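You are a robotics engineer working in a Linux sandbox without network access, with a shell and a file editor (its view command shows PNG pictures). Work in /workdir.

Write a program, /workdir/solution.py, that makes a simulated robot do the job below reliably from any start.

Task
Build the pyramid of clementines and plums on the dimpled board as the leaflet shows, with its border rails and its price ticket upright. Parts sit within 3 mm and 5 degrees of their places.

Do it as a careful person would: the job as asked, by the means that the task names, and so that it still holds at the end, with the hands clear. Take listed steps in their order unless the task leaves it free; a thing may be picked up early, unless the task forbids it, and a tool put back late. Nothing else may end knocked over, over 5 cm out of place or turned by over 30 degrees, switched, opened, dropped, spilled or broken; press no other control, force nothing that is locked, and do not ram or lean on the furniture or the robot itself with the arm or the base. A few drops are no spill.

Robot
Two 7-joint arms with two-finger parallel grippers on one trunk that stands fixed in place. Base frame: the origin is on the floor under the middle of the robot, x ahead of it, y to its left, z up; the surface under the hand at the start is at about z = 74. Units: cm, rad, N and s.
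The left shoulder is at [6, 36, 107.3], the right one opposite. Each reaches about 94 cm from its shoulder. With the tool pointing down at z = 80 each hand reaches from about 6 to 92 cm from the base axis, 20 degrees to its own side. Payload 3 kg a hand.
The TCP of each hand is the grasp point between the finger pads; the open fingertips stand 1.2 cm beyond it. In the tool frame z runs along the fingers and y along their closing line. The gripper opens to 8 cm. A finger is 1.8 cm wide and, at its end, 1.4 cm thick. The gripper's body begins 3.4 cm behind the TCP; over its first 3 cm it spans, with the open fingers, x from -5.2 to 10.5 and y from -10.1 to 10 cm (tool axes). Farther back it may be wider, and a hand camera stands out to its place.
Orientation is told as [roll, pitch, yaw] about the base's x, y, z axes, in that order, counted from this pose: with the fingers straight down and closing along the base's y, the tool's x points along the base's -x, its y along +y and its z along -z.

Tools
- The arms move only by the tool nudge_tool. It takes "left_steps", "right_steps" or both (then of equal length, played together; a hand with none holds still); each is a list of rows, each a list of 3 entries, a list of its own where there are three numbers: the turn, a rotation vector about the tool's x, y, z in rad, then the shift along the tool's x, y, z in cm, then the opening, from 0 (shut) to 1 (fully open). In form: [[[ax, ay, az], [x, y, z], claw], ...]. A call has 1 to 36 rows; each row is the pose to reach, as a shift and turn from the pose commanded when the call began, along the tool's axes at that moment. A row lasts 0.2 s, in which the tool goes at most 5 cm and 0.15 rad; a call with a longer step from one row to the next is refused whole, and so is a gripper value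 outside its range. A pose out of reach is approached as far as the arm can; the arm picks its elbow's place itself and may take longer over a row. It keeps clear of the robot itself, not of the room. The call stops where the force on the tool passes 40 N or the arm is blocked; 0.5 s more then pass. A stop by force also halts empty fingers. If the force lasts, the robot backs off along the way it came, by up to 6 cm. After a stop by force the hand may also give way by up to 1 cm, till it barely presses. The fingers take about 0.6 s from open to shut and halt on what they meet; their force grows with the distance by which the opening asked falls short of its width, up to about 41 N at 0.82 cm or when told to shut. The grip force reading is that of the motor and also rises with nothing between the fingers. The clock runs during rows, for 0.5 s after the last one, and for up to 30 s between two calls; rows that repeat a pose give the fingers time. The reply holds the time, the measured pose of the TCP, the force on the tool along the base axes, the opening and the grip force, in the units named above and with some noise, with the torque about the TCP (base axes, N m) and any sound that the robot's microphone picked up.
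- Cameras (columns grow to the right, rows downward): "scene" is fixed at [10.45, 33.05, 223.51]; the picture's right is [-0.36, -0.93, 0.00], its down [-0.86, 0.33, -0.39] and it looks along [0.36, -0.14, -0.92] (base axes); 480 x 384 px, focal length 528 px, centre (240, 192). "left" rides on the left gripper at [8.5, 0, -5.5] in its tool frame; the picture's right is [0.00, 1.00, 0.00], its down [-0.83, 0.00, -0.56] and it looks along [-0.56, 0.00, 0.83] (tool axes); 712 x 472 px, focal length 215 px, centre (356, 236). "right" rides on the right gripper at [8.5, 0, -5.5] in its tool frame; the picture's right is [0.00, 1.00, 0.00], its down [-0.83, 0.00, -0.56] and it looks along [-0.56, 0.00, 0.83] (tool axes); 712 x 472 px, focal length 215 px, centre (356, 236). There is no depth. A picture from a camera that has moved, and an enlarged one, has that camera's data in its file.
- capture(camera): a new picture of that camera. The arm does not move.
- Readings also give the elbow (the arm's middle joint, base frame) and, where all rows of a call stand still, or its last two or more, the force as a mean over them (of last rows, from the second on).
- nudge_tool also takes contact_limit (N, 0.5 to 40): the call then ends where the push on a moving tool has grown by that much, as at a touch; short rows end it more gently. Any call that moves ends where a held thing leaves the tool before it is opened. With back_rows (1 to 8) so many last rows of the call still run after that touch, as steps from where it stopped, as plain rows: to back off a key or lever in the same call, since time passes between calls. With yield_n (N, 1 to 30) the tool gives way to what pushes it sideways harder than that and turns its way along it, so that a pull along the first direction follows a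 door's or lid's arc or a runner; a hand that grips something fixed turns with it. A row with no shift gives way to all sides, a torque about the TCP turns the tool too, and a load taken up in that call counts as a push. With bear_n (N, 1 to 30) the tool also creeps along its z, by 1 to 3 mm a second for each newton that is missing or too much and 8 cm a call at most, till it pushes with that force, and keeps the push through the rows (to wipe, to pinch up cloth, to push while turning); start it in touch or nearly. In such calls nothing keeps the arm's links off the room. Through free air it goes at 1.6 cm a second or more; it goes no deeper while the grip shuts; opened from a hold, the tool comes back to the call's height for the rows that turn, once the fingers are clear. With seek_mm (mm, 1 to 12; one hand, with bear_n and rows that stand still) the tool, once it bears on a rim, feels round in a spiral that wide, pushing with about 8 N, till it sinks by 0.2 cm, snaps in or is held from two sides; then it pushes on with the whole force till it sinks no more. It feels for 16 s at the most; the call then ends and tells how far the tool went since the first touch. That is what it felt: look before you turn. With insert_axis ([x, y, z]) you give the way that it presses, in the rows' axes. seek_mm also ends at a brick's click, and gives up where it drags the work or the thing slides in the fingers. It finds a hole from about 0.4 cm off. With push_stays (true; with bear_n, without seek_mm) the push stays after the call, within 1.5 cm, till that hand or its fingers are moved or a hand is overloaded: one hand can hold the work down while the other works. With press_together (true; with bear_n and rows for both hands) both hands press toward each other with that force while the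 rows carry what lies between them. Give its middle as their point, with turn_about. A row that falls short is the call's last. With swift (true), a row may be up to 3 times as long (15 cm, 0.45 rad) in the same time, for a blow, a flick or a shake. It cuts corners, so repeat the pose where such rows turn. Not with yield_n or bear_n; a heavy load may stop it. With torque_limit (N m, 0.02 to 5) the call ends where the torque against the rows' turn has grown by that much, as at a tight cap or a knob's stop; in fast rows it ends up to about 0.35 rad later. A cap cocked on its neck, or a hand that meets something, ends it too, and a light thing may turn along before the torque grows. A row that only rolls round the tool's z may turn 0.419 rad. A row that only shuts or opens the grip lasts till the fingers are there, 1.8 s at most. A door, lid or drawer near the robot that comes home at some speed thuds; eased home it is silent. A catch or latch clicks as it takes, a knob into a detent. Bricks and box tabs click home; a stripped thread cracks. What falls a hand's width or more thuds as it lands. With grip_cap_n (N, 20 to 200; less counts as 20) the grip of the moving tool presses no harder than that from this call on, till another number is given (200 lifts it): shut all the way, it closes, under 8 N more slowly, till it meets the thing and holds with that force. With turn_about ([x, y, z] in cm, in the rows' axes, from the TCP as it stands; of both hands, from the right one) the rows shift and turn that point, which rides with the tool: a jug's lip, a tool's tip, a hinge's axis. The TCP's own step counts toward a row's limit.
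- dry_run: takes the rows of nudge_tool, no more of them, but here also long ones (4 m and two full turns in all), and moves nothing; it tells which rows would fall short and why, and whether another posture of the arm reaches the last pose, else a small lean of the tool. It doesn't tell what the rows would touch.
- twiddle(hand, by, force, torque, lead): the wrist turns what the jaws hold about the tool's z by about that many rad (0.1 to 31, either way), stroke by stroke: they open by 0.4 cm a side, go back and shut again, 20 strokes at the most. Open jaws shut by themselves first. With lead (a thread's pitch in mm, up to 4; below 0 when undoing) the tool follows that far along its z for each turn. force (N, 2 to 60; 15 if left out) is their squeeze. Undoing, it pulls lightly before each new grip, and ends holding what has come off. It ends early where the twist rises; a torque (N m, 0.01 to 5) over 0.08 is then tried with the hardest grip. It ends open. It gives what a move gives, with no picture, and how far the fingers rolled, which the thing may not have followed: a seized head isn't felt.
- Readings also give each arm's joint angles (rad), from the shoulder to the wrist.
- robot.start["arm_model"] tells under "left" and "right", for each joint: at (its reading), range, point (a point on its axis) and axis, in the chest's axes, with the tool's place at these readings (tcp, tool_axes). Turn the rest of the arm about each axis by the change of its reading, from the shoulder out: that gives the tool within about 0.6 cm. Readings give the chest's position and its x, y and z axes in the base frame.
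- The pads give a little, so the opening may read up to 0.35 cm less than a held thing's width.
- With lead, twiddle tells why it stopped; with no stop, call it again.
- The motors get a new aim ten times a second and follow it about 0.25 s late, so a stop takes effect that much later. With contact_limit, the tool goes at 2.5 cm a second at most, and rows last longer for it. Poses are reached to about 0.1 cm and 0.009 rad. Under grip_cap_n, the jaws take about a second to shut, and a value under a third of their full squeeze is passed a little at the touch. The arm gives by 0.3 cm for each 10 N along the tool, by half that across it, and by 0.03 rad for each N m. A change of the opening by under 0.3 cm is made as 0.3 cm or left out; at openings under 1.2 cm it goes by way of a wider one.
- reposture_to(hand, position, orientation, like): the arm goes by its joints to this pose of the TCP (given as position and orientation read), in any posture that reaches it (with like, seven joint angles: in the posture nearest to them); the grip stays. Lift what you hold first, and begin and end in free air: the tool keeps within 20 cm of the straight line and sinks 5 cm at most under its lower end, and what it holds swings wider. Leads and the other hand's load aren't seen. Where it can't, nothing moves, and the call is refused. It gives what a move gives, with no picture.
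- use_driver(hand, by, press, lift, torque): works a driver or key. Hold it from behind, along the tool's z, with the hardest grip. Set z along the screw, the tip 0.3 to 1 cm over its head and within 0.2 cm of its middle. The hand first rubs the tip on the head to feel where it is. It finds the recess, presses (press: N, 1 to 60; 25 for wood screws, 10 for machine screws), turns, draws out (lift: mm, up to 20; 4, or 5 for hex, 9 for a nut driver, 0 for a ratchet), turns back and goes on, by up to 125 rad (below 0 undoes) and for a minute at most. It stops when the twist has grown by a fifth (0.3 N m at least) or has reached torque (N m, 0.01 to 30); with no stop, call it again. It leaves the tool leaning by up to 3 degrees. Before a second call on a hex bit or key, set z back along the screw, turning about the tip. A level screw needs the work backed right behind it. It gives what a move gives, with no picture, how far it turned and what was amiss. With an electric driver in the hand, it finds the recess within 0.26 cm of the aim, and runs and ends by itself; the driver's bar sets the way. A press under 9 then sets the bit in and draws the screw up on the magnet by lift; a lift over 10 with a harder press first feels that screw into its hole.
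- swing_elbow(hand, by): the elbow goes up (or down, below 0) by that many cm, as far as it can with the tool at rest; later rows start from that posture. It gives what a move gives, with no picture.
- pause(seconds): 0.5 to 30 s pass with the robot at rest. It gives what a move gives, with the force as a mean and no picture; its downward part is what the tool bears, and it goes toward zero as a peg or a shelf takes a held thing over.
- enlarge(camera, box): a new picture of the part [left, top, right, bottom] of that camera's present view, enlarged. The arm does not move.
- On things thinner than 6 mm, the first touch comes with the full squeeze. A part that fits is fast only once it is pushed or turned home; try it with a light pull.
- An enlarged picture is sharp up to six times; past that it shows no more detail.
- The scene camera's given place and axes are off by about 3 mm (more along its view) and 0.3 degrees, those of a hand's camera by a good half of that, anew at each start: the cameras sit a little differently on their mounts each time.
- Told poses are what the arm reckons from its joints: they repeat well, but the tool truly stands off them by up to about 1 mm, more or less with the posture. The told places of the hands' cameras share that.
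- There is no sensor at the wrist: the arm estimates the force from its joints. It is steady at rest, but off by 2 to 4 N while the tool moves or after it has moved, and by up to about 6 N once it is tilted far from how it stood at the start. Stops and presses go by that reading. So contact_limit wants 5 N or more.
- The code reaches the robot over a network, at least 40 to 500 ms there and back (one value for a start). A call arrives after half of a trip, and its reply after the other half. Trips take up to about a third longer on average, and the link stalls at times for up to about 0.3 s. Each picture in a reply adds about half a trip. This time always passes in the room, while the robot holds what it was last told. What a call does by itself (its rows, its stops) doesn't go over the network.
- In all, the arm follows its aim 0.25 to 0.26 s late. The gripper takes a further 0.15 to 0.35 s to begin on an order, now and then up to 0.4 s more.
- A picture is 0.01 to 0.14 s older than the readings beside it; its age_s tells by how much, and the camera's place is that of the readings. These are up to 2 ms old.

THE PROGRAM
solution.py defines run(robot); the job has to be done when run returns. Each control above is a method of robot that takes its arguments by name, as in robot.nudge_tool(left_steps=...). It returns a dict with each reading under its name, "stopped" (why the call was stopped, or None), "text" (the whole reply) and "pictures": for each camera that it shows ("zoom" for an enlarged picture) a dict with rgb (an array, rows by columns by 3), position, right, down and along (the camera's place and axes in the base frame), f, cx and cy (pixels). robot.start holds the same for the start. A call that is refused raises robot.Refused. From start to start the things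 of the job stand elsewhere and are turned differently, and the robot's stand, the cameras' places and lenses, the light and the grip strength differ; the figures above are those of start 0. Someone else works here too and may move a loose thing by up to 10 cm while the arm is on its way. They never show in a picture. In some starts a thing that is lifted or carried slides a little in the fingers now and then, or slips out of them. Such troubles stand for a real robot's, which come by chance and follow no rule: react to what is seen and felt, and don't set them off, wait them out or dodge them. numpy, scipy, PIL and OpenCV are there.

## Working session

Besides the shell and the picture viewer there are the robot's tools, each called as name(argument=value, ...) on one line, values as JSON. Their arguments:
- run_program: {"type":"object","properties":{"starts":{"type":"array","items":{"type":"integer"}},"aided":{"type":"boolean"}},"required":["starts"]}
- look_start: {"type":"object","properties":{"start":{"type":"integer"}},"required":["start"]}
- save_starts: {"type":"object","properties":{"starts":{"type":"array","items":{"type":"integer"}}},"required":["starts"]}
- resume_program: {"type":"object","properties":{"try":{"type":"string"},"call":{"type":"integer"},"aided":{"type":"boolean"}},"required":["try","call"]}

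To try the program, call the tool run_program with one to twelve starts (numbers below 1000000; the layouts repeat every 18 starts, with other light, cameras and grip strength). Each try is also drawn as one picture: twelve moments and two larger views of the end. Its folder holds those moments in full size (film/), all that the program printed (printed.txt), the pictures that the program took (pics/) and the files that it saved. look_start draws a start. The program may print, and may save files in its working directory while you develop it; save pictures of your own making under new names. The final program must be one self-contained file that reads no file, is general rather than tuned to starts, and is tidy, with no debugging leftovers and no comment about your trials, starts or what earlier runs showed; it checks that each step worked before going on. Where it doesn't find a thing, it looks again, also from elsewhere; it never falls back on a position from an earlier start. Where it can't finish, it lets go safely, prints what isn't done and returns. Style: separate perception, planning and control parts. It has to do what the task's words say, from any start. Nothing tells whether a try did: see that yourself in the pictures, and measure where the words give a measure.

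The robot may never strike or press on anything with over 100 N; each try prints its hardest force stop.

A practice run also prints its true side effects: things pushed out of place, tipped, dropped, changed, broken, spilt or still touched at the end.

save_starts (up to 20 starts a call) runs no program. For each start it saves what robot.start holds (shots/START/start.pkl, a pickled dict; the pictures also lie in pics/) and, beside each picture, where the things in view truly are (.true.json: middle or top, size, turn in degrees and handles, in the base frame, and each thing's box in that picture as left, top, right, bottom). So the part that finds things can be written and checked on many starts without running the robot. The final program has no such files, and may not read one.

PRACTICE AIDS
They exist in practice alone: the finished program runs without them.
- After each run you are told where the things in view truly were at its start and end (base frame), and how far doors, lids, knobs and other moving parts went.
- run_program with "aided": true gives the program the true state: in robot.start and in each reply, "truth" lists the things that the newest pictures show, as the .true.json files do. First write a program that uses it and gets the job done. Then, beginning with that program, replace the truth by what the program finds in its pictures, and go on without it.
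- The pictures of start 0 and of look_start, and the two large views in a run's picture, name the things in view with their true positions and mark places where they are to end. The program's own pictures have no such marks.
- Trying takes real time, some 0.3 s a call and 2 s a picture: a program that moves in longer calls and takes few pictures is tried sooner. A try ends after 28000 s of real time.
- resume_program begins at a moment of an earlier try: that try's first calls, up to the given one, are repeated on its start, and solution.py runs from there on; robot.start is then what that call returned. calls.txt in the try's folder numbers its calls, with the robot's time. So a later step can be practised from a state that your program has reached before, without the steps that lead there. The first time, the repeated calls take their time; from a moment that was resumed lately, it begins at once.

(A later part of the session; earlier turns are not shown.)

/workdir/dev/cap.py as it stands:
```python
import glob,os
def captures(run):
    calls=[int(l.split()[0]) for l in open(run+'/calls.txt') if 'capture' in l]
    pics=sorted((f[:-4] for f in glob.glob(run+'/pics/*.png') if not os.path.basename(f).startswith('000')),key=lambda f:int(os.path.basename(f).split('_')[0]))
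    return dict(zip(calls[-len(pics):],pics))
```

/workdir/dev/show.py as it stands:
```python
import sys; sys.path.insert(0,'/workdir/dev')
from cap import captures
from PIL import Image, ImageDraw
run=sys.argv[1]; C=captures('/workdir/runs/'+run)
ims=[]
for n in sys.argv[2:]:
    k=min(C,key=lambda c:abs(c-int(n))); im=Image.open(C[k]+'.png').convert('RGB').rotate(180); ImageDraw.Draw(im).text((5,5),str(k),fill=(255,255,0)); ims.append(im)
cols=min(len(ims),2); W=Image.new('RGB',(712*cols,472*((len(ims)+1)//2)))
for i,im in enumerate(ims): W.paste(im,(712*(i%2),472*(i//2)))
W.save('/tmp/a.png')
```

run_program(starts=[353,354,355,356,357,358,359,360,361,362,365,367])

```text
start 353: the program ran to its end; ended at 828 s after 380 calls; force stops 0; side effects: none; picture: runs/067_start353/film.png
truly, at the start (base frame, cm): dimpled display board middle [54.4, 2.0, 76.7], turned -93.0 degrees; green border rail middle [39.9, -25.3, 75.4], turned 91.0 degrees; green border rail middle [46.1, -24.5, 75.4], turned -103.0 degrees; white border rail middle [53.3, -27.7, 75.4], turned -87.0 degrees; white border rail middle [57.4, -28.0, 75.4], turned -90.0 degrees; clementine middle [37.4, 20.3, 76.4], turned 36.0 degrees; clementine middle [68.2, 52.9, 76.4], turned -173.0 degrees; clementine middle [38.9, 34.4, 76.4], turned -118.0 degrees; clementine middle [39.3, 42.3, 76.4], turned -88.0 degrees; clementine middle [54.9, 40.2, 77.1], turned -69.0 degrees; clementine middle [55.7, 52.8, 76.4], turned 179.0 degrees; clementine middle [55.2, 26.6, 77.1], turned 58.0 degrees; clementine middle [55.4, 19.8, 77.1], turned -72.0 degrees; clementine middle [77.0, 31.0, 76.4], turned -168.0 degrees; clementine middle [61.8, 33.6, 77.1], turned -88.0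 degrees; plum middle [65.0, -22.6, 77.1], turned 142.0 degrees
truly, at the end (base frame, cm): dimpled display board middle [50.2, 2.0, 76.7], turned -93.0 degrees; green border rail middle [60.9, 1.4, 77.6], turned 86.0 degrees; green border rail middle [42.1, 2.4, 77.6], turned -93.0 degrees; white border rail middle [50.9, -7.4, 77.6], turned -4.0 degrees; white border rail middle [52.1, 11.3, 77.6], turned -3.0 degrees; clementine middle [51.2, -3.7, 78.3], turned -26.0 degrees; clementine middle [51.5, 1.9, 84.3], turned 123.0 degrees; clementine middle [45.6, -3.4, 78.3], turned -120.0 degrees; clementine middle [56.8, -4.0, 78.3], turned -84.0 degrees; clementine middle [46.2, 7.9, 78.3], turned -78.0 degrees; clementine middle [57.4, 7.1, 78.3], turned 168.0 degrees; clementine middle [51.9, 7.5, 78.3], turned 53.0 degrees; clementine middle [45.9, 2.2, 78.3], turned -46.0 degrees; clementine middle [51.5, 1.9, 78.3], turned -149.0 degrees; clementine middle [57.2, 1.6, 78.4], turned -33.0 degrees; plum middle [48.5, -0.8, 81.3], turned 138.0 degrees
The pyramid is built.
SUMMARY 380 calls 828 s

start 354: the program ran to its end; ended at 755 s after 367 calls; force stops 0; side effects: none; picture: runs/067_start354/film.png
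truly, at the start (base frame, cm): dimpled display board middle [51.6, 10.5, 76.7], turned -92.0 degrees; green border rail middle [39.0, -14.9, 75.4], turned -100.0 degrees; green border rail middle [47.0, -16.2, 75.4], turned -91.0 degrees; white border rail middle [52.0, -17.0, 75.4], turned -86.0 degrees; white border rail middle [57.8, -37.9, 75.4], turned -96.0 degrees; clementine middle [62.1, 63.2, 76.4], turned -109.0 degrees; clementine middle [43.1, 57.1, 76.4], turned -80.0 degrees; clementine middle [77.1, 46.8, 76.4], turned -151.0 degrees; clementine middle [40.7, 32.6, 76.4], turned -83.0 degrees; clementine middle [51.6, 61.7, 76.4], turned -68.0 degrees; clementine middle [39.4, 42.2, 76.4], turned 101.0 degrees; clementine middle [54.3, 36.9, 77.1], turned 56.0 degrees; clementine middle [54.3, 30.1, 77.1], turned -74.0 degrees; clementine middle [77.5, 57.1, 76.4], turned -159.0 degrees; clementine middle [61.1, 43.7, 77.1], turned -90.0 degrees; plum middle [58.7, -12.2, 76.4], turned 11.0 degrees
truly, at the end (base frame, cm): dimpled display board middle [50.0, 10.6, 76.7], turned -92.0 degrees; green border rail middle [41.9, 10.9, 77.6], turned -92.0 degrees; green border rail middle [60.7, 10.2, 77.6], turned -92.0 degrees; white border rail middle [51.1, 1.1, 77.6], turned -2.0 degrees; white border rail middle [51.6, 19.9, 77.6], turned 178.0 degrees; clementine middle [51.3, 10.6, 84.3], turned -168.0 degrees; clementine middle [45.9, 16.4, 78.3], turned -80.0 degrees; clementine middle [51.4, 10.5, 78.3], turned 177.0 degrees; clementine middle [51.1, 4.9, 78.3], turned -143.0 degrees; clementine middle [57.1, 16.0, 78.3], turned -70.0 degrees; clementine middle [45.6, 5.1, 78.3], turned 72.0 degrees; clementine middle [51.6, 16.2, 78.3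], turned 53.0 degrees; clementine middle [45.8, 10.7, 78.3], turned -45.0 degrees; clementine middle [56.8, 4.7, 78.3], turned -113.0 degrees; clementine middle [57.0, 10.3, 78.3], turned -33.0 degrees; plum middle [48.4, 7.8, 81.4], turned 12.0 degrees
The pyramid is built.
SUMMARY 367 calls 755 s

start 355: the program ran to its end; ended at 720 s after 350 calls; force stops 0; side effects: none; picture: runs/067_start355/film.png
truly, at the start (base frame, cm): dimpled display board middle [50.3, 12.1, 76.7], turned -86.0 degrees; green border rail middle [40.6, -15.6, 75.4], turned -87.0 degrees; green border rail middle [46.0, -18.3, 75.4], turned -85.0 degrees; white border rail middle [52.6, -20.4, 75.4], turned -89.0 degrees; white border rail middle [57.4, -18.0, 75.4], turned -90.0 degrees; clementine middle [47.0, 51.2, 77.1], turned -161.0 degrees; clementine middle [37.6, 49.3, 76.4], turned 9.0 degrees; clementine middle [53.7, 63.2, 76.4], turned 28.0 degrees; clementine middle [78.4, 38.7, 76.4], turned 58.0 degrees; clementine middle [42.0, 61.4, 76.4], turned 16.0 degrees; clementine middle [39.3, 39.8, 76.4], turned 23.0 degrees; clementine middle [77.5, 47.7, 76.4], turned -138.0 degrees; clementine middle [53.8, 30.8, 77.1], turned -74.0 degrees; clementine middle [60.6, 51.2, 77.1], turned -73.0 degrees; clementine middle [38.5, 28.5, 76.4], turned -84.0 degrees; plum middle [73.1, -35.3, 76.4], turned 13.0 degrees
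truly, at the end (base frame, cm): dimpled display board middle [50.3, 12.1, 76.7], turned -86.0 degrees; green border rail middle [42.2, 11.5, 77.6], turned -86.0 degrees; green border rail middle [60.9, 12.9, 77.6], turned -86.0 degrees; white border rail middle [52.3, 2.9, 77.6], turned -175.0 degrees; white border rail middle [50.9, 21.6, 77.6], turned -176.0 degrees; clementine middle [46.5, 6.2, 78.3], turned 115.0 degrees; clementine middle [45.5, 17.4, 78.3], turned 79.0 degrees; clementine middle [56.7, 18.2, 78.3], turned 16.0 degrees; clementine middle [51.6, 12.1, 84.3], turned 45.0 degrees; clementine middle [57.6, 7.0, 78.3], turned 17.0 degrees; clementine middle [52.0, 6.6, 78.3], turned 29.0 degrees; clementine middle [51.6, 12.3, 78.3], turned -162.0 degrees; clementine middle [51.2, 17.9, 78.3], turned -143.0 degrees; clementine middle [57.2, 12.7, 78.3], turned -8.0 degrees; clementine middle [46.0, 11.8, 78.3], turned -82.0 degrees; plum middle [54.6, 9.6, 81.2], turned -26.0 degrees
The pyramid is built.
SUMMARY 350 calls 720 s

start 356: the program ran to its end; ended at 849 s after 383 calls; force stops 0; side effects: none; picture: runs/067_start356/film.png
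truly, at the start (base frame, cm): dimpled display board middle [48.2, 8.6, 76.7], turned 88.0 degrees; green border rail middle [42.5, -15.4, 75.4], turned -86.0 degrees; green border rail middle [47.8, -18.5, 75.4], turned -92.0 degrees; white border rail middle [52.2, -18.0, 75.4], turned -90.0 degrees; white border rail middle [58.3, -19.9, 75.4], turned -93.0 degrees; clementine middle [40.7, 60.7, 76.4], turned -155.0 degrees; clementine middle [47.0, 44.5, 77.1], turned -160.0 degrees; clementine middle [47.0, 37.6, 77.1], turned 95.0 degrees; clementine middle [41.4, 27.7, 76.4], turned 62.0 degrees; clementine middle [78.5, 40.6, 76.4], turned 169.0 degrees; clementine middle [53.7, 44.5, 77.1], turned 49.0 degrees; clementine middle [78.3, 56.6, 76.4], turned 77.0 degrees; clementine middle [52.3, 22.2, 76.4], turned -3.0 degrees; clementine middle [54.4, 62.6, 76.4], turned -20.0 degrees; clementine middle [60.6, 44.5, 77.1], turned -90.0 degrees; plum middle [46.8, -37.3, 76.4], turned -53.0 degrees
truly, at the end (base frame, cm): dimpled display board middle [48.2, 8.6, 76.7], turned 88.0 degrees; green border rail middle [37.5, 8.9, 77.6], turned -92.0 degrees; green border rail middle [56.3, 8.4, 77.6], turned -92.0 degrees; white border rail middle [46.6, -0.7, 77.6], turned -2.0 degrees; white border rail middle [47.1, 18.0, 77.6], turned 178.0 degrees; clementine middle [47.0, 8.7, 78.3], turned -161.0 degrees; clementine middle [41.1, 3.3, 78.3], turned 168.0 degrees; clementine middle [47.1, 14.2, 78.3], turned 94.0 degrees; clementine middle [46.7, 3.0, 78.4], turned 1.0 degrees; clementine middle [46.9, 8.7, 84.3], turned 146.0 degrees; clementine middle [52.5, 8.4, 78.3], turned 82.0 degrees; clementine middle [52.3, 2.8, 78.3], turned 129.0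 degrees; clementine middle [41.2, 8.8, 78.3], turned 71.0 degrees; clementine middle [52.7, 14.2, 78.3], turned -21.0 degrees; clementine middle [41.5, 14.5, 78.3], turned -89.0 degrees; plum middle [44.1, 11.6, 81.3], turned 36.0 degrees
[31 86] lost green rail [ 42.41 -15.3   78.41]
[91 206] lost white rail [ 58.22 -19.86  78.48]
The pyramid is built.
SUMMARY 383 calls 848 s

start 357: the program ran to its end; ended at 792 s after 378 calls; force stops 0; side effects: none; picture: runs/067_start357/film.png
truly, at the start (base frame, cm): dimpled display board middle [47.4, 9.4, 76.7], turned 93.0 degrees; green border rail middle [34.9, -16.1, 75.4], turned 70.0 degrees; green border rail middle [42.0, -18.0, 75.4], turned -90.0 degrees; white border rail middle [46.7, -22.2, 75.4], turned -95.0 degrees; white border rail middle [52.4, -18.0, 75.4], turned -90.0 degrees; clementine middle [41.9, 64.5, 76.4], turned 130.0 degrees; clementine middle [33.6, 41.3, 76.4], turned -102.0 degrees; clementine middle [43.6, 35.6, 77.1], turned 95.0 degrees; clementine middle [43.5, 28.7, 77.1], turned 12.0 degrees; clementine middle [60.5, 58.1, 76.4], turned -119.0 degrees; clementine middle [50.3, 42.4, 77.1], turned 48.0 degrees; clementine middle [31.1, 52.9, 76.4], turned -168.0 degrees; clementine middle [73.0, 48.8, 76.4], turned 132.0 degrees; clementine middle [72.2, 37.7, 76.4], turned 67.0 degrees; clementine middle [57.2, 42.4, 77.1], turned -90.0 degrees; plum middle [59.8, -9.7, 77.1], turned 142.0 degrees
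truly, at the end (base frame, cm): dimpled display board middle [45.0, 9.3, 76.7], turned 93.0 degrees; green border rail middle [34.3, 8.7, 77.6], turned 93.0 degrees; green border rail middle [53.0, 9.7, 77.6], turned -87.0 degrees; white border rail middle [44.1, -0.2, 77.6], turned -177.0 degrees; white border rail middle [43.1, 18.6, 77.6], turned -177.0 degrees; clementine middle [49.6, 3.9, 78.3], turned 115.0 degrees; clementine middle [44.0, 3.5, 78.4], turned -63.0 degrees; clementine middle [43.3, 14.8, 78.3], turned 10.0 degrees; clementine middle [38.1, 8.9, 78.3], turned -15.0 degrees; clementine middle [49.0, 15.1, 78.3], turned -123.0 degrees; clementine middle [49.2, 9.5, 78.3], turned 22.0 degrees; clementine middle [38.3, 3.3, 78.3], turned 105.0 degrees; clementine middle [43.7, 9.2, 78.4], turned 91.0 degrees; clementine middle [43.6, 9.3, 84.3], turned 51.0 degrees; clementine middle [37.7, 14.5, 78.3], turned -55.0 degrees; plum middle [40.7, 11.8, 81.3], turned 103.0 degrees
The pyramid is built.
SUMMARY 378 calls 792 s

start 358: the program ran to its end; ended at 846 s after 372 calls; force stops 0; side effects: none; picture: runs/067_start358/film.png
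truly, at the start (base frame, cm): dimpled display board middle [59.5, 1.0, 76.7], turned -90.0 degrees; green border rail middle [57.2, -28.9, 75.4], turned -98.0 degrees; green border rail middle [51.9, -32.6, 75.4], turned -89.0 degrees; white border rail middle [43.5, -3.0, 75.4], turned -92.0 degrees; white border rail middle [62.6, -28.6, 75.4], turned -91.0 degrees; clementine middle [56.4, 52.4, 76.4], turned 8.0 degrees; clementine middle [46.3, 35.3, 76.4], turned 24.0 degrees; clementine middle [52.0, 27.6, 77.1], turned 95.0 degrees; clementine middle [52.0, 20.8, 77.1], turned 13.0 degrees; clementine middle [58.7, 41.2, 77.1], turned -71.0 degrees; clementine middle [42.6, 17.8, 76.4], turned -40.0 degrees; clementine middle [82.3, 37.9, 76.4], turned -8.0 degrees; clementine middle [82.5, 30.8, 76.4], turned -94.0 degrees; clementine middle [46.6, 50.2, 76.4], turned -21.0 degrees; clementine middle [70.3, 53.3, 76.4], turned 0.0 degrees; plum middle [74.9, -47.6, 76.4], turned 87.0 degrees
truly, at the end (base frame, cm): dimpled display board middle [55.3, 1.0, 76.7], turned -90.0 degrees; green border rail middle [47.1, 1.1, 77.6], turned -90.0 degrees; green border rail middle [66.0, 1.0, 77.6], turned 90.0 degrees; white border rail middle [56.5, 10.4, 77.6], turned 180.0 degrees; white border rail middle [56.6, -8.4, 77.6], turned -180.0 degrees; clementine middle [56.6, 1.0, 78.3], turned 10.0 degrees; clementine middle [56.5, -4.7, 78.3], turned 96.0 degrees; clementine middle [56.6, 6.6, 78.3], turned -106.0 degrees; clementine middle [51.0, -4.6, 78.3], turned -104.0 degrees; clementine middle [50.9, 1.0, 78.3], turned -40.0 degrees; clementine middle [56.6, 1.0, 84.4], turned -8.0 degrees; clementine middle [62.1, 6.6, 78.3], turned -83.0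 degrees; clementine middle [50.9, 6.7, 78.3], turned -22.0 degrees; clementine middle [62.2, -4.6, 78.3], turned -13.0 degrees; plum middle [59.3, -1.9, 81.3], turned 40.0 degrees; plum middle [53.8, -1.8, 81.3], turned -3.0 degrees
The pyramid is built.
SUMMARY 372 calls 846 s

start 359: the program ran to its end; ended at 759 s after 366 calls; force stops 0; side effects: none; picture: runs/067_start359/film.png
truly, at the start (base frame, cm): dimpled display board middle [39.1, 0.8, 76.7], turned -178.0 degrees; green border rail middle [29.5, -30.9, 75.4], turned -88.0 degrees; green border rail middle [36.5, -28.5, 75.4], turned -88.0 degrees; white border rail middle [41.8, -34.6, 75.4], turned 94.0 degrees; white border rail middle [47.9, -32.4, 75.4], turned -91.0 degrees; clementine middle [38.0, 39.7, 77.1], turned -159.0 degrees; clementine middle [38.3, 32.9, 77.1], turned -158.0 degrees; clementine middle [33.8, 53.6, 76.4], turned 19.0 degrees; clementine middle [27.6, 24.1, 76.4], turned 57.0 degrees; clementine middle [44.8, 39.9, 77.1], turned -69.0 degrees; clementine middle [47.8, 47.5, 76.4], turned 0.0 degrees; clementine middle [28.5, 35.0, 76.4], turned -118.0 degrees; clementine middle [66.5, 28.7, 76.4], turned 92.0 degrees; clementine middle [66.3, 44.2, 76.4], turned -115.0 degrees; clementine middle [51.9, 33.4, 77.1], turned -88.0 degrees; plum middle [55.1, -20.9, 77.1], turned 143.0 degrees
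truly, at the end (base frame, cm): dimpled display board middle [39.1, 0.8, 76.7], turned -178.0 degrees; green border rail middle [38.8, 8.9, 77.6], turned -178.0 degrees; green border rail middle [39.5, -9.9, 77.6], turned -178.0 degrees; white border rail middle [29.8, -1.0, 77.6], turned 92.0 degrees; white border rail middle [48.6, -0.2, 77.6], turned -88.0 degrees; clementine middle [33.4, 4.8, 78.3], turned 85.0 degrees; clementine middle [39.0, 5.1, 78.3], turned 177.0 degrees; clementine middle [44.7, 5.4, 78.4], turned 5.0 degrees; clementine middle [33.5, -0.8, 78.3], turned 81.0 degrees; clementine middle [44.9, -0.3, 78.3], turned -38.0 degrees; clementine middle [33.8, -6.3, 78.3], turned -15.0 degrees; clementine middle [39.3, -0.5, 84.2], turned -107.0 degrees; clementine middle [45.0, -6.0, 78.3], turned 23.0 degrees; clementine middle [39.2, -0.5, 78.3], turned -143.0 degrees; clementine middle [39.4, -6.0, 78.3], turned -84.0 degrees; plum middle [36.2, 2.1, 81.3], turned 145.0 degrees
The pyramid is built.
SUMMARY 366 calls 759 s

start 360: the program ran to its end; ended at 898 s after 393 calls; force stops 0; side effects: none; picture: runs/067_start360/film.png
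truly, at the start (base frame, cm): dimpled display board middle [62.3, 8.2, 76.7], turned -93.0 degrees; green border rail middle [51.6, -25.6, 75.4], turned -84.0 degrees; green border rail middle [57.9, -22.1, 75.4], turned -88.0 degrees; white border rail middle [62.2, -21.4, 75.4], turned -89.0 degrees; white border rail middle [66.4, -21.7, 75.4], turned -90.0 degrees; clementine middle [57.0, 46.2, 77.1], turned -161.0 degrees; clementine middle [57.0, 39.4, 77.1], turned -160.0 degrees; clementine middle [48.3, 40.0, 76.4], turned 46.0 degrees; clementine middle [48.5, 27.6, 76.4], turned -134.0 degrees; clementine middle [63.8, 46.2, 77.1], turned -71.0 degrees; clementine middle [48.9, 48.0, 76.4], turned 1.0 degrees; clementine middle [63.7, 32.6, 77.1], turned 57.0 degrees; clementine middle [63.8, 25.8, 77.1], turned -74.0 degrees; clementine middle [71.9, 56.8, 76.4], turned -7.0 degrees; clementine middle [89.5, 33.1, 76.4], turned 53.0 degrees; plum middle [85.9, -21.3, 76.4], turned -134.0 degrees
truly, at the end (base frame, cm): dimpled display board middle [59.8, 8.3, 76.7], turned -92.0 degrees; green border rail middle [51.7, 8.6, 77.6], turned 88.0 degrees; green border rail middle [70.4, 7.9, 77.6], turned -92.0 degrees; white border rail middle [61.4, 17.6, 77.6], turned 178.0 degrees; white border rail middle [60.7, -1.2, 77.6], turned -2.0 degrees; clementine middle [55.8, 14.1, 78.3], turned -162.0 degrees; clementine middle [66.8, 8.0, 78.3], turned -102.0 degrees; clementine middle [55.3, 2.8, 78.3], turned -32.0 degrees; clementine middle [60.9, 2.5, 78.3], turned 165.0 degrees; clementine middle [61.1, 8.3, 78.3], turned -75.0 degrees; clementine middle [66.5, 2.4, 78.3], turned 1.0 degrees; clementine middle [61.3, 13.9, 78.3], turned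 52.0 degrees; clementine middle [55.5, 8.4, 78.3], turned -48.0 degrees; clementine middle [67.0, 13.6, 78.3], turned -14.0 degrees; clementine middle [61.1, 8.2, 84.3], turned 41.0 degrees; plum middle [64.0, 11.0, 81.3], turned -140.0 degrees
[65 176] lost green rail [ 56.3  -22.55  74.  ]
The pyramid is built.
SUMMARY 393 calls 897 s

start 361: the program ran to its end; ended at 442 s after 174 calls; force stops 0; side effects: none; picture: runs/067_start361/film.png
truly, at the start (base frame, cm): dimpled display board middle [60.8, 14.2, 76.7], turned 1.0 degrees; green border rail middle [52.0, -18.1, 75.4], turned -96.0 degrees; green border rail middle [57.6, -11.7, 75.4], turned -95.0 degrees; white border rail middle [62.8, -13.7, 75.4], turned -94.0 degrees; white border rail middle [67.9, -12.7, 75.4], turned -92.0 degrees; clementine middle [56.5, 69.4, 76.4], turned 101.0 degrees; clementine middle [49.1, 57.7, 76.4], turned -118.0 degrees; clementine middle [58.4, 40.9, 77.1], turned 96.0 degrees; clementine middle [58.5, 34.1, 77.1], turned 14.0 degrees; clementine middle [64.8, 54.7, 77.1], turned -70.0 degrees; clementine middle [64.9, 47.9, 77.1], turned 50.0 degrees; clementine middle [65.1, 41.1, 77.1], turned 58.0 degrees; clementine middle [86.2, 59.1, 76.4], turned -96.0 degrees; clementine middle [64.0, 66.8, 76.4], turned 171.0 degrees; clementine middle [48.5, 34.4, 76.4], turned -6.0 degrees; plum middle [76.3, -8.0, 77.1], turned 143.0 degrees
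truly, at the end (base frame, cm): dimpled display board middle [60.8, 14.2, 76.7], turned 1.0 degrees; green border rail middle [60.9, 6.1, 77.6], turned -179.0 degrees; green border rail middle [60.6, 24.8, 77.6], turned -179.0 degrees; white border rail middle [51.3, 15.3, 77.6], turned -89.0 degrees; white border rail middle [62.8, -12.3, 75.4], turned -93.0 degrees; clementine middle [56.5, 69.4, 76.4], turned 101.0 degrees; clementine middle [49.1, 57.7, 76.4], turned -118.0 degrees; clementine middle [58.4, 40.9, 77.1], turned 96.0 degrees; clementine middle [58.5, 34.1, 77.1], turned 14.0 degrees; clementine middle [64.8, 54.7, 77.1], turned -70.0 degrees; clementine middle [64.9, 47.9, 77.1], turned 50.0 degrees; clementine middle [65.1, 41.1, 77.1], turned 58.0 degrees; clementine middle [86.2, 59.1, 76.4], turned -96.0 degrees; clementine middle [64.0, 66.8, 76.4], turned 171.0 degrees; clementine middle [48.5, 34.4, 76.4], turned -6.0 degrees; plum middle [76.3, -8.0, 77.1], turned 143.0 degrees
[53 153] lost green rail [ 53.74 -18.13  74.  ]
Not finished: the board was not found.  Still to be placed: white rail, clementine, clementine, clem
SUMMARY 174 calls 442 s

start 362: the program ran to its end; ended at 845 s after 388 calls; force stops 1, the hardest at 40 N; side effects: none; picture: runs/067_start362/film.png
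truly, at the start (base frame, cm): dimpled display board middle [53.3, 8.1, 76.7], turned -92.0 degrees; green border rail middle [38.8, -16.0, 75.4], turned -89.0 degrees; green border rail middle [47.6, -37.1, 75.4], turned -172.0 degrees; white border rail middle [43.1, -15.7, 75.4], turned -94.0 degrees; white border rail middle [50.7, -22.0, 75.4], turned -97.0 degrees; clementine middle [39.5, 53.1, 76.4], turned 146.0 degrees; clementine middle [79.4, 48.2, 76.4], turned 79.0 degrees; clementine middle [48.9, 36.4, 77.1], turned 96.0 degrees; clementine middle [40.0, 28.2, 76.4], turned -37.0 degrees; clementine middle [55.3, 50.1, 77.1], turned -69.0 degrees; clementine middle [55.8, 64.3, 76.4], turned 164.0 degrees; clementine middle [55.5, 36.5, 77.1], turned 58.0 degrees; clementine middle [55.7, 29.7, 77.1], turned -73.0 degrees; clementine middle [74.1, 60.8, 76.4], turned -90.0 degrees; clementine middle [62.2, 43.5, 77.1], turned -89.0 degrees; plum middle [65.3, -9.8, 77.1], turned 145.0 degrees
truly, at the end (base frame, cm): dimpled display board middle [49.9, 8.2, 76.7], turned -92.0 degrees; green border rail middle [60.6, 7.9, 77.6], turned -92.0 degrees; green border rail middle [41.8, 8.4, 77.6], turned 88.0 degrees; white border rail middle [51.0, -1.2, 77.6], turned 178.0 degrees; white border rail middle [51.5, 17.5, 77.6], turned 178.0 degrees; clementine middle [51.3, 8.1, 78.3], turned 145.0 degrees; clementine middle [51.2, 8.1, 84.2], turned 81.0 degrees; clementine middle [51.4, 13.8, 78.3], turned 64.0 degrees; clementine middle [45.6, 8.3, 78.3], turned -39.0 degrees; clementine middle [45.8, 14.0, 78.3], turned -75.0 degrees; clementine middle [57.0, 13.6, 78.3], turned 148.0 degrees; clementine middle [56.9, 7.9, 78.3], turned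 116.0 degrees; clementine middle [51.1, 2.5, 78.3], turned -105.0 degrees; clementine middle [56.7, 2.3, 78.3], turned -86.0 degrees; clementine middle [45.5, 2.7, 78.3], turned -121.0 degrees; plum middle [48.4, 5.4, 81.2], turned 144.0 degrees
The pyramid is built.
SUMMARY 388 calls 845 s

start 365: the program ran to its end; ended at 918 s after 401 calls; force stops 0; side effects: none; picture: runs/067_start365/film.png
truly, at the start (base frame, cm): dimpled display board middle [69.5, -8.2, 76.7], turned -91.0 degrees; green border rail middle [54.5, -33.6, 75.4], turned -86.0 degrees; green border rail middle [67.7, -32.9, 75.4], turned 96.0 degrees; white border rail middle [53.3, -10.1, 75.4], turned -92.0 degrees; white border rail middle [72.4, -33.0, 75.4], turned -90.0 degrees; clementine middle [60.4, 48.7, 76.4], turned -157.0 degrees; clementine middle [83.6, 43.9, 76.4], turned -67.0 degrees; clementine middle [62.6, 21.3, 77.1], turned 92.0 degrees; clementine middle [54.3, 33.6, 76.4], turned 7.0 degrees; clementine middle [70.6, 45.5, 76.4], turned 172.0 degrees; clementine middle [69.6, 27.8, 77.1], turned 46.0 degrees; clementine middle [69.2, 21.0, 77.1], turned 54.0 degrees; clementine middle [54.0, 16.9, 76.4], turned 121.0 degrees; clementine middle [76.7, 34.3, 77.1], turned -75.0 degrees; clementine middle [92.8, 32.9, 76.4], turned 143.0 degrees; plum middle [79.1, -25.5, 77.1], turned 146.0 degrees
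truly, at the end (base frame, cm): dimpled display board middle [65.3, -8.1, 76.7], turned -91.0 degrees; green border rail middle [57.2, -8.0, 77.6], turned -91.0 degrees; green border rail middle [76.0, -8.4, 77.6], turned -92.0 degrees; white border rail middle [66.8, 1.2, 77.6], turned -2.0 degrees; white border rail middle [66.4, -17.5, 77.6], turned -1.0 degrees; clementine middle [72.4, -2.7, 78.3], turned -169.0 degrees; clementine middle [72.2, -13.9, 78.3], turned 21.0 degrees; clementine middle [66.8, -2.6, 78.3], turned 91.0 degrees; clementine middle [60.9, -13.7, 78.4], turned -27.0 degrees; clementine middle [72.3, -8.3, 78.4], turned 105.0 degrees; clementine middle [66.4, -13.8, 78.3], turned 21.0 degrees; clementine middle [61.0, -8.0, 78.3], turned 122.0 degrees; clementine middle [61.2, -2.3, 78.3], turned -80.0 degrees; clementine middle [66.6, -8.2, 84.3], turned 155.0 degrees; plum middle [63.8, -11.0, 81.3], turned 143.0 degrees; plum middle [69.4, -11.0, 81.3], turned 52.0 degrees
The pyramid is built.
SUMMARY 401 calls 918 s

start 367: the program ran to its end; ended at 833 s after 371 calls; force stops 0; side effects: none; picture: runs/067_start367/film.png
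truly, at the start (base frame, cm): dimpled display board middle [47.0, -2.5, 76.7], turned -95.0 degrees; green border rail middle [36.5, -30.3, 75.4], turned -91.0 degrees; green border rail middle [41.9, -28.9, 75.4], turned -82.0 degrees; white border rail middle [47.7, -31.0, 75.4], turned -86.0 degrees; white border rail middle [53.1, -29.2, 75.4], turned -84.0 degrees; clementine middle [34.1, 19.1, 76.4], turned 123.0 degrees; clementine middle [42.0, 34.5, 77.1], turned -160.0 degrees; clementine middle [32.3, 36.7, 76.4], turned 117.0 degrees; clementine middle [42.0, 20.8, 77.1], turned 13.0 degrees; clementine middle [74.0, 30.8, 76.4], turned -20.0 degrees; clementine middle [53.6, 51.0, 76.4], turned -107.0 degrees; clementine middle [34.4, 44.7, 76.4], turned 48.0 degrees; clementine middle [48.8, 20.8, 77.1], turned -74.0 degrees; clementine middle [41.8, 50.2, 76.4], turned -157.0 degrees; clementine middle [73.0, 43.7, 76.4], turned 46.0 degrees; plum middle [60.3, -19.8, 77.1], turned 145.0 degrees
truly, at the end (base frame, cm): dimpled display board middle [45.2, -2.5, 76.7], turned -95.0 degrees; green border rail middle [55.8, -3.3, 77.6], turned 85.0 degrees; green border rail middle [37.1, -1.8, 77.6], turned -95.0 degrees; white border rail middle [47.2, 6.8, 77.6], turned -5.0 degrees; white border rail middle [45.7, -11.9, 77.6], turned -5.0 degrees; clementine middle [40.8, -2.1, 78.3], turned 119.0 degrees; clementine middle [52.1, -3.0, 78.3], turned -104.0 degrees; clementine middle [40.4, -7.8, 78.3], turned 127.0 degrees; clementine middle [46.8, 3.1, 78.3], turned 6.0 degrees; clementine middle [46.4, -2.5, 84.3], turned -49.0 degrees; clementine middle [52.5, 2.6, 78.3], turned -107.0 degrees; clementine middle [41.4, 3.5, 78.3],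 turned 81.0 degrees; clementine middle [46.0, -8.1, 78.3], turned -154.0 degrees; clementine middle [46.5, -2.6, 78.3], turned -170.0 degrees; clementine middle [51.5, -8.7, 78.3], turned 71.0 degrees; plum middle [43.4, -5.1, 81.3], turned 141.0 degrees
The pyramid is built.
SUMMARY 371 calls 833 s
```

```bash
cd /workdir; cut -c1-200 runs/067_start361/log.txt; grep -c unwind runs/067_*/log.txt; grep -h -B3 -A4 " ! " runs/067_start362/log.txt | cut -c1-220
```

```text
[8 19]   guesses [0.87, 0.61, 0.59, 0.58]
[11 34]   guesses [0.95, 0.66, 0.65, 0.59]
[11 34]   find board 0.95 [60.92 15.32 74.  ] 0.84
[17 49] calibrated [ 0.21  0.16 -0.29] [ 0.12 -0.   -0.03] [60.85 15.48 74.  ]
[25 74] calibrated [-0.09 -0.21  0.22] [0.04 0.23 0.1 ] [60.83 15.63 74.  ]
[25 74] found [('clementine', [64.1, 66.8, 76.6], 0), ('clementine', [56.7, 69.5, 76.6], 0), ('clementine', [86.3, 59.1, 76.5], 0)]
[25 74]   upright 1.63 0.74 0.43
[25 74] survey [69.93 16.14 74.  ] [78.48 20.77 74.  ] [60.83 15.63 74.  ] 1.05 missing 0
[25 74] == placed 0 setbacks 0 missing 0 q [-0.4  0.1  0.1] [ 0.3  0.6 -0.5]
[25 74]  seize green rail [ 57.88 -10.04  76.8 ] yaw -95 lean [-0. -0.] gap 3.2 hold [-1.5  0.   2.8] cost 1.10
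[31 103]   loose green rail 1.0 True [ 0.01 -0.16 -0.  ]
[34 110]   gripped 1.95 26.9 [-0.01  0.08  0.04]
[35 112]  put [0.  9.4 2.2] [62.16 25.06 79.  ] yaw -178 lean [0. 0.] gap 2.7 hold [-1.5  0.   2.8] cost 0.38
[39 120]   held 0.83 [-0.03  0.02 -0.07] [ 0.   -0.54 -0.08]
[39 120]  put [0.  9.4 2.2] [62.09 24.95 79.05] yaw -179 lean [1. 0.] gap 2.7 hold [-1.47  0.02  2.87] cost 0.01
[41 122]   held 0.83 [-0.02 -0.01  0.01] [ 0.01 -0.06 -0.09]
[44 130]   held 0.97 [-0.02 -0.01 -0.01] [0.   0.06 0.17]
[44 130]   seated [ 0.04 -0.03  0.06] 0.1
[47 134]   sits green rail 1.0 0.98 0.07 0.46
[47 134] == placed 1 setbacks 0 missing 0 q [-0.6  0.8 -0.7] [-0.5  0.3  0.2]
[47 134]  seize green rail [ 51.95 -19.43  76.8 ] yaw 83 lean [-0.  0.] gap 4.0 hold [-1.5  0.   2.8] cost 1.13
[49 144]   unwind left [-0.93 -0.98  0.62  2.71  0.51  1.34 -0.68]
[53 153]   loose green rail 0.07 True [ 1.63 -0.19  0.  ]
[53 153] lost green rail [ 53.74 -18.13  74.  ]
[53 153] found [('green rail', [55.0, -9.7, 74.0], 0)]
[53 153] == placed 1 setbacks 1 missing 0 q [-0.3  0.   0. ] [-0.1  0.4 -0.4]
[53 153]  seize green rail [ 54.79 -11.17  76.8 ] yaw 83 lean [ 0. -0.] gap 4.0 hold [-1.5  0.   2.8] cost 1.12
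[56 159]   loose green rail 0.99 True [-0.06 -0.02 -0.  ]
[58 166]   gripped 1.95 26.7 [-0.03 -0.05  0.  ]
[59 167]  put [ 0.  -9.4  2.2] [59.48  6.06 78.91] yaw 0 lean [0. 0.] gap 2.7 hold [-1.5  0.   2.8] cost 0.82
[63 174]   held 0.97 [-0.11  0.1   0.01] [0.01 0.07 0.05]
[63 174]  put [ 0.  -9.4  2.2] [59.61  6.11 79.03] yaw 1 lean [ 0. -0.] gap 2.7 hold [-1.39  0.1   2.79] cost 0.52
[65 176]   held 0.98 [ 0.01 -0.01 -0.01] [ 0.03 -0.02 -0.05]
[68 185]   held 1.0 [-0.    0.03 -0.  ] [ 0.02 -0.13 -0.05]
[68 185]   seated [0.01 0.02 0.02] 0.36
[71 189]   sits green rail 1.0 1.0 0.02 0.55
[71 189] == placed 2 setbacks 0 missing 0 q [-0.3  0.   0. ] [ 0.5  0.2 -0.2]
[71 189]  seize white rail [ 62.62 -15.05  76.45] yaw 86 lean [ 0. -0.] gap 3.2 hold [-1.5   0.    2.45] cost 1.07
[74 195]   loose white rail 1.0 True [ 0.15 -0.01  0.  ]
[76 201]   gripped 1.95 27.1 [ 0.   -0.03 -0.01]
[77 203]  put [-9.4  0.   2.2] [51.46 13.98 78.69] yaw 90 lean [0. 0.] gap 2.7 hold [-1.5   0.    2.45] cost 0.21
[80 210]   held 0.98 [-0.05  0.02 -0.  ] [-0.01  0.17 -0.08]
[83 218]   held 0.99 [-0.01 -0.05  0.05] [ 0.01 -0.31 -0.04]
[83 218]   seated [-0.03  0.04  0.07] 0.3
[86 222]   sits white rail 0.99 1.0 0.2 0.68
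[86 222] == placed 3 setbacks 0 missing 0 q [-0.3  0.   0. ] [ 0.4  0.5 -0.5]
[86 222]  seize white rail [ 67.97 -14.3   76.8 ] yaw 88 lean [ 0. 12.] gap 4.0 hold [-0.89  0.    3.05] cost 3.24
[90 230]   loose white rail 0.9 True [-0.1   0.26  0.  ]
[93 238]   gripped 1.95 27.1 [ 0.03 -0.05 -0.05]
[94 240]  put [9.4 0.  2.2] [70.25 14.31 79.04] yaw 90 lean [-0. 12.] gap 2.7 hold [-0.89  0.    3.05] cost 1.49
[98 247]   held 0.84 [-0.02  0.02  0.11] [-0.   -0.35 -0.14]
[110 278]   board 0.83 [-0.01 -0.17 -0.04] -0.25
[110 278]   sits green rail 0.99 1.0 0.19 0.31
[110 278]   sits white rail 0.6 1.0 0.12 0.12
[110 278] == placed 3 setbacks 1 missing 0 q [ 0.1  0.4 -0. ] [-0.6  0.4  0.3]
[110 278]  seize white rail [ 67.94 -14.07  76.86] yaw 87 lean [ 0. 12.] gap 4.0 hold [-0.89  0.    3.05] cost 5.29
[115 295]   loose white rail 0.9 True [-0.01  0.06 -0.  ]
[117 301]   gripped 1.95 26.5 [ 0.03 -0.02 -0.06]
[118 302]  put [9.4 0.  2.2] [70.37 14.11 79.03] yaw 90 lean [-0. 12.] gap 2.7 hold [-0.89  0.    3.05] cost 1.71
[122 310]   held 0.84 [-0.03  0.05 -0.09] [-0.01  0.04  0.02]
[122 310]  put [9.4 0.  2.2] [70.27 14.36 79.11] yaw 90 lean [-0. 12.] gap 2.7 hold [-0.83  0.05  3.13] cost 1.49
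[124 312]   held 0.83 [-0.05 -0.    0.05] [-0.   -0.    0.03]
[135 342]   board 0.84 [ 0.04 -0.22 -0.03] -0.23
[135 342]   sits green rail 0.99 1.0 0.21 0.79
[135 342]   sits white rail 0.57 1.0 0.1 0.22
[136 349] == placed 3 setbacks 2 missing 0 q [-0.2 -0.  -0. ] [-0.7  0.4  0.3]
[136 349]  seize white rail [ 68.   -14.01  76.91] yaw 88 lean [ 0. 24.] gap 4.0 hold [-0.23  0.    3.17] cost 6.48
[140 359]   loose white rail 1.0 True [ 0.09  0.08 -0.11]
[142 365]   gripped 1.95 27.2 [-0.06 -0.04 -0.03]
[143 366]  put [9.4 0.  2.2] [70.37 14.08 79.01] yaw 90 lean [-0. 24.] gap 2.7 hold [-0.23  0.    3.17] cost 1.63
[147 374]   held 0.64 [1.77 0.01 0.08] [ 0.01 -0.31 -0.27]
[147 374]   board 0.63 [-0.13  0.18  0.03] 0.17
[147 374]  put [9.4 0.  2.2] [70.29 12.53 78.97] yaw 91 lean [-0. 24.] gap 2.7 hold [-1.89  0.01  3.81] cost 1.38
[149 377]   held 0.66 [-0.01 -0.05 -0.02] [0.01 0.05 0.03]
[149 377]   board 0.62 [0.02 0.02 0.  ] -0.06
[151 384]    ! right changed by as much as was asked; the commanded pose now lies [] off [0.16 0.02 2.21] F [0.0, -1.9, 3.3] gap 1.95
[152 384]   lowered [ 0.06 -0.    2.24]
[153 387]  put [ 9.48 -0.    2.2 ] [70.33 12.55 78.99] yaw 91 lean [-0. 24.] gap 2.7 hold [-1.87 -0.04  3.83] cost 1.48
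[155 389]   held 0.47 [-3.12 -0.02  1.19] [ 0.01 -0.83  0.05]
[155 389]   board 0.0 [0. 0. 0.] -0.0
[157 395]   guesses [0.13, 0.12, 0.12]
[157 395]   find board 0.13 [ 93.06 -36.03  74.  ] -45.97
[159 399]   guesses [0.13, 0.13, 0.12]
[159 399]   find board 0.15 [84.42 50.21 74.  ] 4.74
[161 404]   guesses [0.25, 0.16, 0.15]
[161 404]   find board 0.25 [81.74 50.61 74.  ] -8.74
[163 408]   guesses [0.15, 0.11, 0.1]
[163 408]   find board 0.15 [ 88.79 -35.6   74.  ] 1.16
[165 412]   guesses [0.18, 0.17, 0.17]
[165 412]   find board 0.2 [ 83.49 -40.45  74.  ] 1.75
[167 419]   guesses [0.21, 0.16, 0.16]
[167 419]   find board 0.22 [ 95.57 -32.21  74.  ] 43.13
Not finished: the board was not found.  Still to be placed: white rail, clementine, clementine, clementine, clementine, clementine, clementine, clementine, clementine, clementine, plum, plum, plum, pl
[169 428]    ! right changed by as much as was asked; the commanded pose now lies [] off [0.02 0.   1.16] F [-0.5, -0.3, 1.3] gap 1.95
runs/067_start353/log.txt:0
runs/067_start354/log.txt:0
runs/067_start355/log.txt:0
runs/067_start356/log.txt:1
runs/067_start357/log.txt:1
runs/067_start358/log.txt:0
runs/067_start359/log.txt:1
runs/067_start360/log.txt:0
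runs/067_start361/log.txt:1
runs/067_start362/log.txt:1
runs/067_start365/log.txt:0
runs/067_start367/log.txt:0
[25 62] == placed 0 setbacks 0 missing 0 q [-0.3  0.1  0.1] [ 0.   0.8 -0.5]
[25 62]  seize green rail [ 46.2  -37.31  76.8 ] yaw 7 lean [-0. -0.] gap 4.0 hold [-1.5  0.   2.8] cost 1.39
[28 80]   loose green rail 0.96 True [-0.15 -0.12 -0.  ]
[31 86]    ! right passed its limit at 40 N (the readings are from after the st [] off [0.   0.   0.01] F [-0.8, -1.3, -0.2] gap 1.93
[33 86]   grip failed 1.99 [-0.07 -0.    0.04]
[35 92] == placed 0 setbacks 1 missing 0 q [-0.3  0.1  0.1] [-0.5  0.4 -0.3]
[35 92]  seize green rail [ 49.02 -37.02  76.8 ] yaw 187 lean [-0. -0.] gap 4.0 hold [-1.5  0.   2.8] cost 2.25
[39 104]   loose green rail 0.98 True [-0.04 -0.08 -0.  ]
--
[73 183]   held 1.0 [ 0.02  0.06 -0.05] [-0.01 -0.87  0.1 ]
[73 183]  put [0.  9.4 2.2] [60.77 13.26 78.6 ] yaw 88 lean [-0. -1.] gap 2.7 hold [5.48 0.06 2.5 ] cost 0.17
[75 184]   held 1.0 [ 0.01  0.05 -0.04] [-0.01  0.03 -0.04]
[77 187]    ! right changed by as much as was asked; the commanded pose now lies [] off [-0.    0.03  3.08] F [-2.6, -1.3, -0.4] gap 1.95
[78 187]   lowered [-0.    0.03  3.08]
[79 190]  put [0.   9.32 2.2 ] [60.72 13.25 78.63] yaw 88 lean [-0. -1.] gap 2.7 hold [5.47 0.11 2.54] cost 0.11
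[81 192]   held 1.0 [ 0.02 -0.04  0.01] [ 0.01 -0.3   0.03]
[84 199]   held 1.0 [-0.   -0.01 -0.  ] [-0.    0.16 -0.03]
```

```bash
cd /workdir && grep -E " ! |unwind|on a tray|failed|no route|lost" runs/067_*/log.txt | cut -c10-210
```

```text
start353/log.txt:[84 202]    ! right changed by as much as was asked; the commanded pose now lies [] off [0.09 0.   0.72] F [-1.0, -0.7, 0.5] gap 1.91
start356/log.txt:[30 86]    ! right the held thing left the tool; the commanded pose is now the  [] off [ 0.   -0.03 -0.1 ] F [1.0, -1.6, -1.5] gap 0.0
start356/log.txt:[31 86] lost green rail [ 42.41 -15.3   78.41]
start356/log.txt:[90 206]    ! right the held thing left the tool; the commanded pose is now the  [] off [-0.02 -0.02 -0.05] F [1.5, -0.8, -1.9] gap 0.0
start356/log.txt:[91 206] lost white rail [ 58.22 -19.86  78.48]
start356/log.txt:[263 564]   unwind left [ 0.38 -0.91 -0.51  2.73 -0.41  1.28  0.18]
start357/log.txt:[323 679]   unwind right [ 0.41 -0.93 -0.52  2.73 -0.43  1.29  0.21]
start359/log.txt:[45 124]   unwind left [-2.42  1.09  2.4   2.69 -0.65  1.45  0.41]
start359/log.txt:[348 721]    ! left changed by as much as was asked; the commanded pose now lies [] off [ 0.   -0.02  0.06] F [-1.0, 1.1, 1.7] gap 0.34
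start360/log.txt:[29 88]    ! right changed by as much as was asked; the commanded pose now lies [] off [ 0.14 -0.01  1.23] F [0.8, -0.5, 0.9] gap 4.0
start360/log.txt:[30 88]   grip failed 4.0 [-0.01  0.01  1.25]
start360/log.txt:[65 176] lost green rail [ 56.3  -22.55  74.  ]
start360/log.txt:[93 239]    ! right changed by as much as was asked; the commanded pose now lies [] off [0.06 0.09 1.31] F [-1.8, -0.3, 0.8] gap 1.92
start361/log.txt:[49 144]   unwind left [-0.93 -0.98  0.62  2.71  0.51  1.34 -0.68]
start361/log.txt:[53 153] lost green rail [ 53.74 -18.13  74.  ]
start361/log.txt:[151 384]    ! right changed by as much as was asked; the commanded pose now lies [] off [0.16 0.02 2.21] F [0.0, -1.9, 3.3] gap 1.95
start361/log.txt:[169 428]    ! right changed by as much as was asked; the commanded pose now lies [] off [0.02 0.   1.16] F [-0.5, -0.3, 1.3] gap 1.95
start362/log.txt:[31 86]    ! right passed its limit at 40 N (the readings are from after the st [] off [0.   0.   0.01] F [-0.8, -1.3, -0.2] gap 1.93
start362/log.txt:[33 86]   grip failed 1.99 [-0.07 -0.    0.04]
start362/log.txt:[77 187]    ! right changed by as much as was asked; the commanded pose now lies [] off [-0.    0.03  3.08] F [-2.6, -1.3, -0.4] gap 1.95
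start362/log.txt:[336 734]   unwind right [ 0.32 -0.89 -0.45  2.73 -0.36  1.27  0.14]
```

```bash
cd /workdir && python3 dev/show.py 067_start361 98 147 155 157 161 163; awk '{print $1,$2,$4}' runs/067_start361/calls.txt | sed -n 94,174p | tr '\n' ';'
```

```text
94 239.7 nudge_tool;95 241.5 nudge_tool;96 245.8 nudge_tool;97 247.0 nudge_tool;98 247.4 capture;99 249.2 nudge_tool;100 253.5 nudge_tool;101 254.9 nudge_tool;102 258.8 nudge_tool;103 260.1 nudge_tool;104 261.8 nudge_tool;105 268.5 nudge_tool;106 272.9 nudge_tool;107 274.7 nudge_tool;108 275.0 capture;109 278.1 nudge_tool;110 278.5 capture;111 285.3 nudge_tool;112 292.0 nudge_tool;113 293.3 nudge_tool;114 294.6 nudge_tool;115 295.0 capture;116 299.4 nudge_tool;117 300.8 nudge_tool;118 302.5 nudge_tool;119 304.3 nudge_tool;120 308.5 nudge_tool;121 309.9 nudge_tool;122 310.3 capture;123 311.9 nudge_tool;124 312.2 capture;125 314.1 nudge_tool;126 318.5 nudge_tool;127 320.2 nudge_tool;128 324.1 nudge_tool;129 325.6 nudge_tool;130 327.3 nudge_tool;131 333.9 nudge_tool;132 338.4 nudge_tool;133 338.8 capture;134 341.9 nudge_tool;135 342.4 capture;136 348.9 nudge_tool;137 356.0 nudge_tool;138 357.2 nudge_tool;139 358.6 nudge_tool;140 359.0 capture;141 363.3 nudge_tool;142 364.8 nudge_tool;143 366.4 nudge_tool;144 368.2 nudge_tool;145 372.5 nudge_tool;146 373.8 nudge_tool;147 374.2 capture;148 377.0 nudge_tool;149 377.4 capture;150 380.0 nudge_tool;151 383.5 nudge_tool;152 385.9 pause;153 387.4 nudge_tool;154 388.6 nudge_tool;155 389.0 capture;156 395.1 nudge_tool;157 395.5 capture;158 398.9 nudge_tool;159 399.3 capture;160 403.8 nudge_tool;161 404.2 capture;162 408.3 nudge_tool;163 408.6 capture;164 411.9 nudge_tool;165 412.3 capture;166 418.8 nudge_tool;167 419.1 capture;168 425.3 nudge_tool;169 428.3 nudge_tool;170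 430.7 pause;171 431.9 nudge_tool;172 433.6 nudge_tool;173 439.9 nudge_tool;174 441.7 nudge_tool;
```

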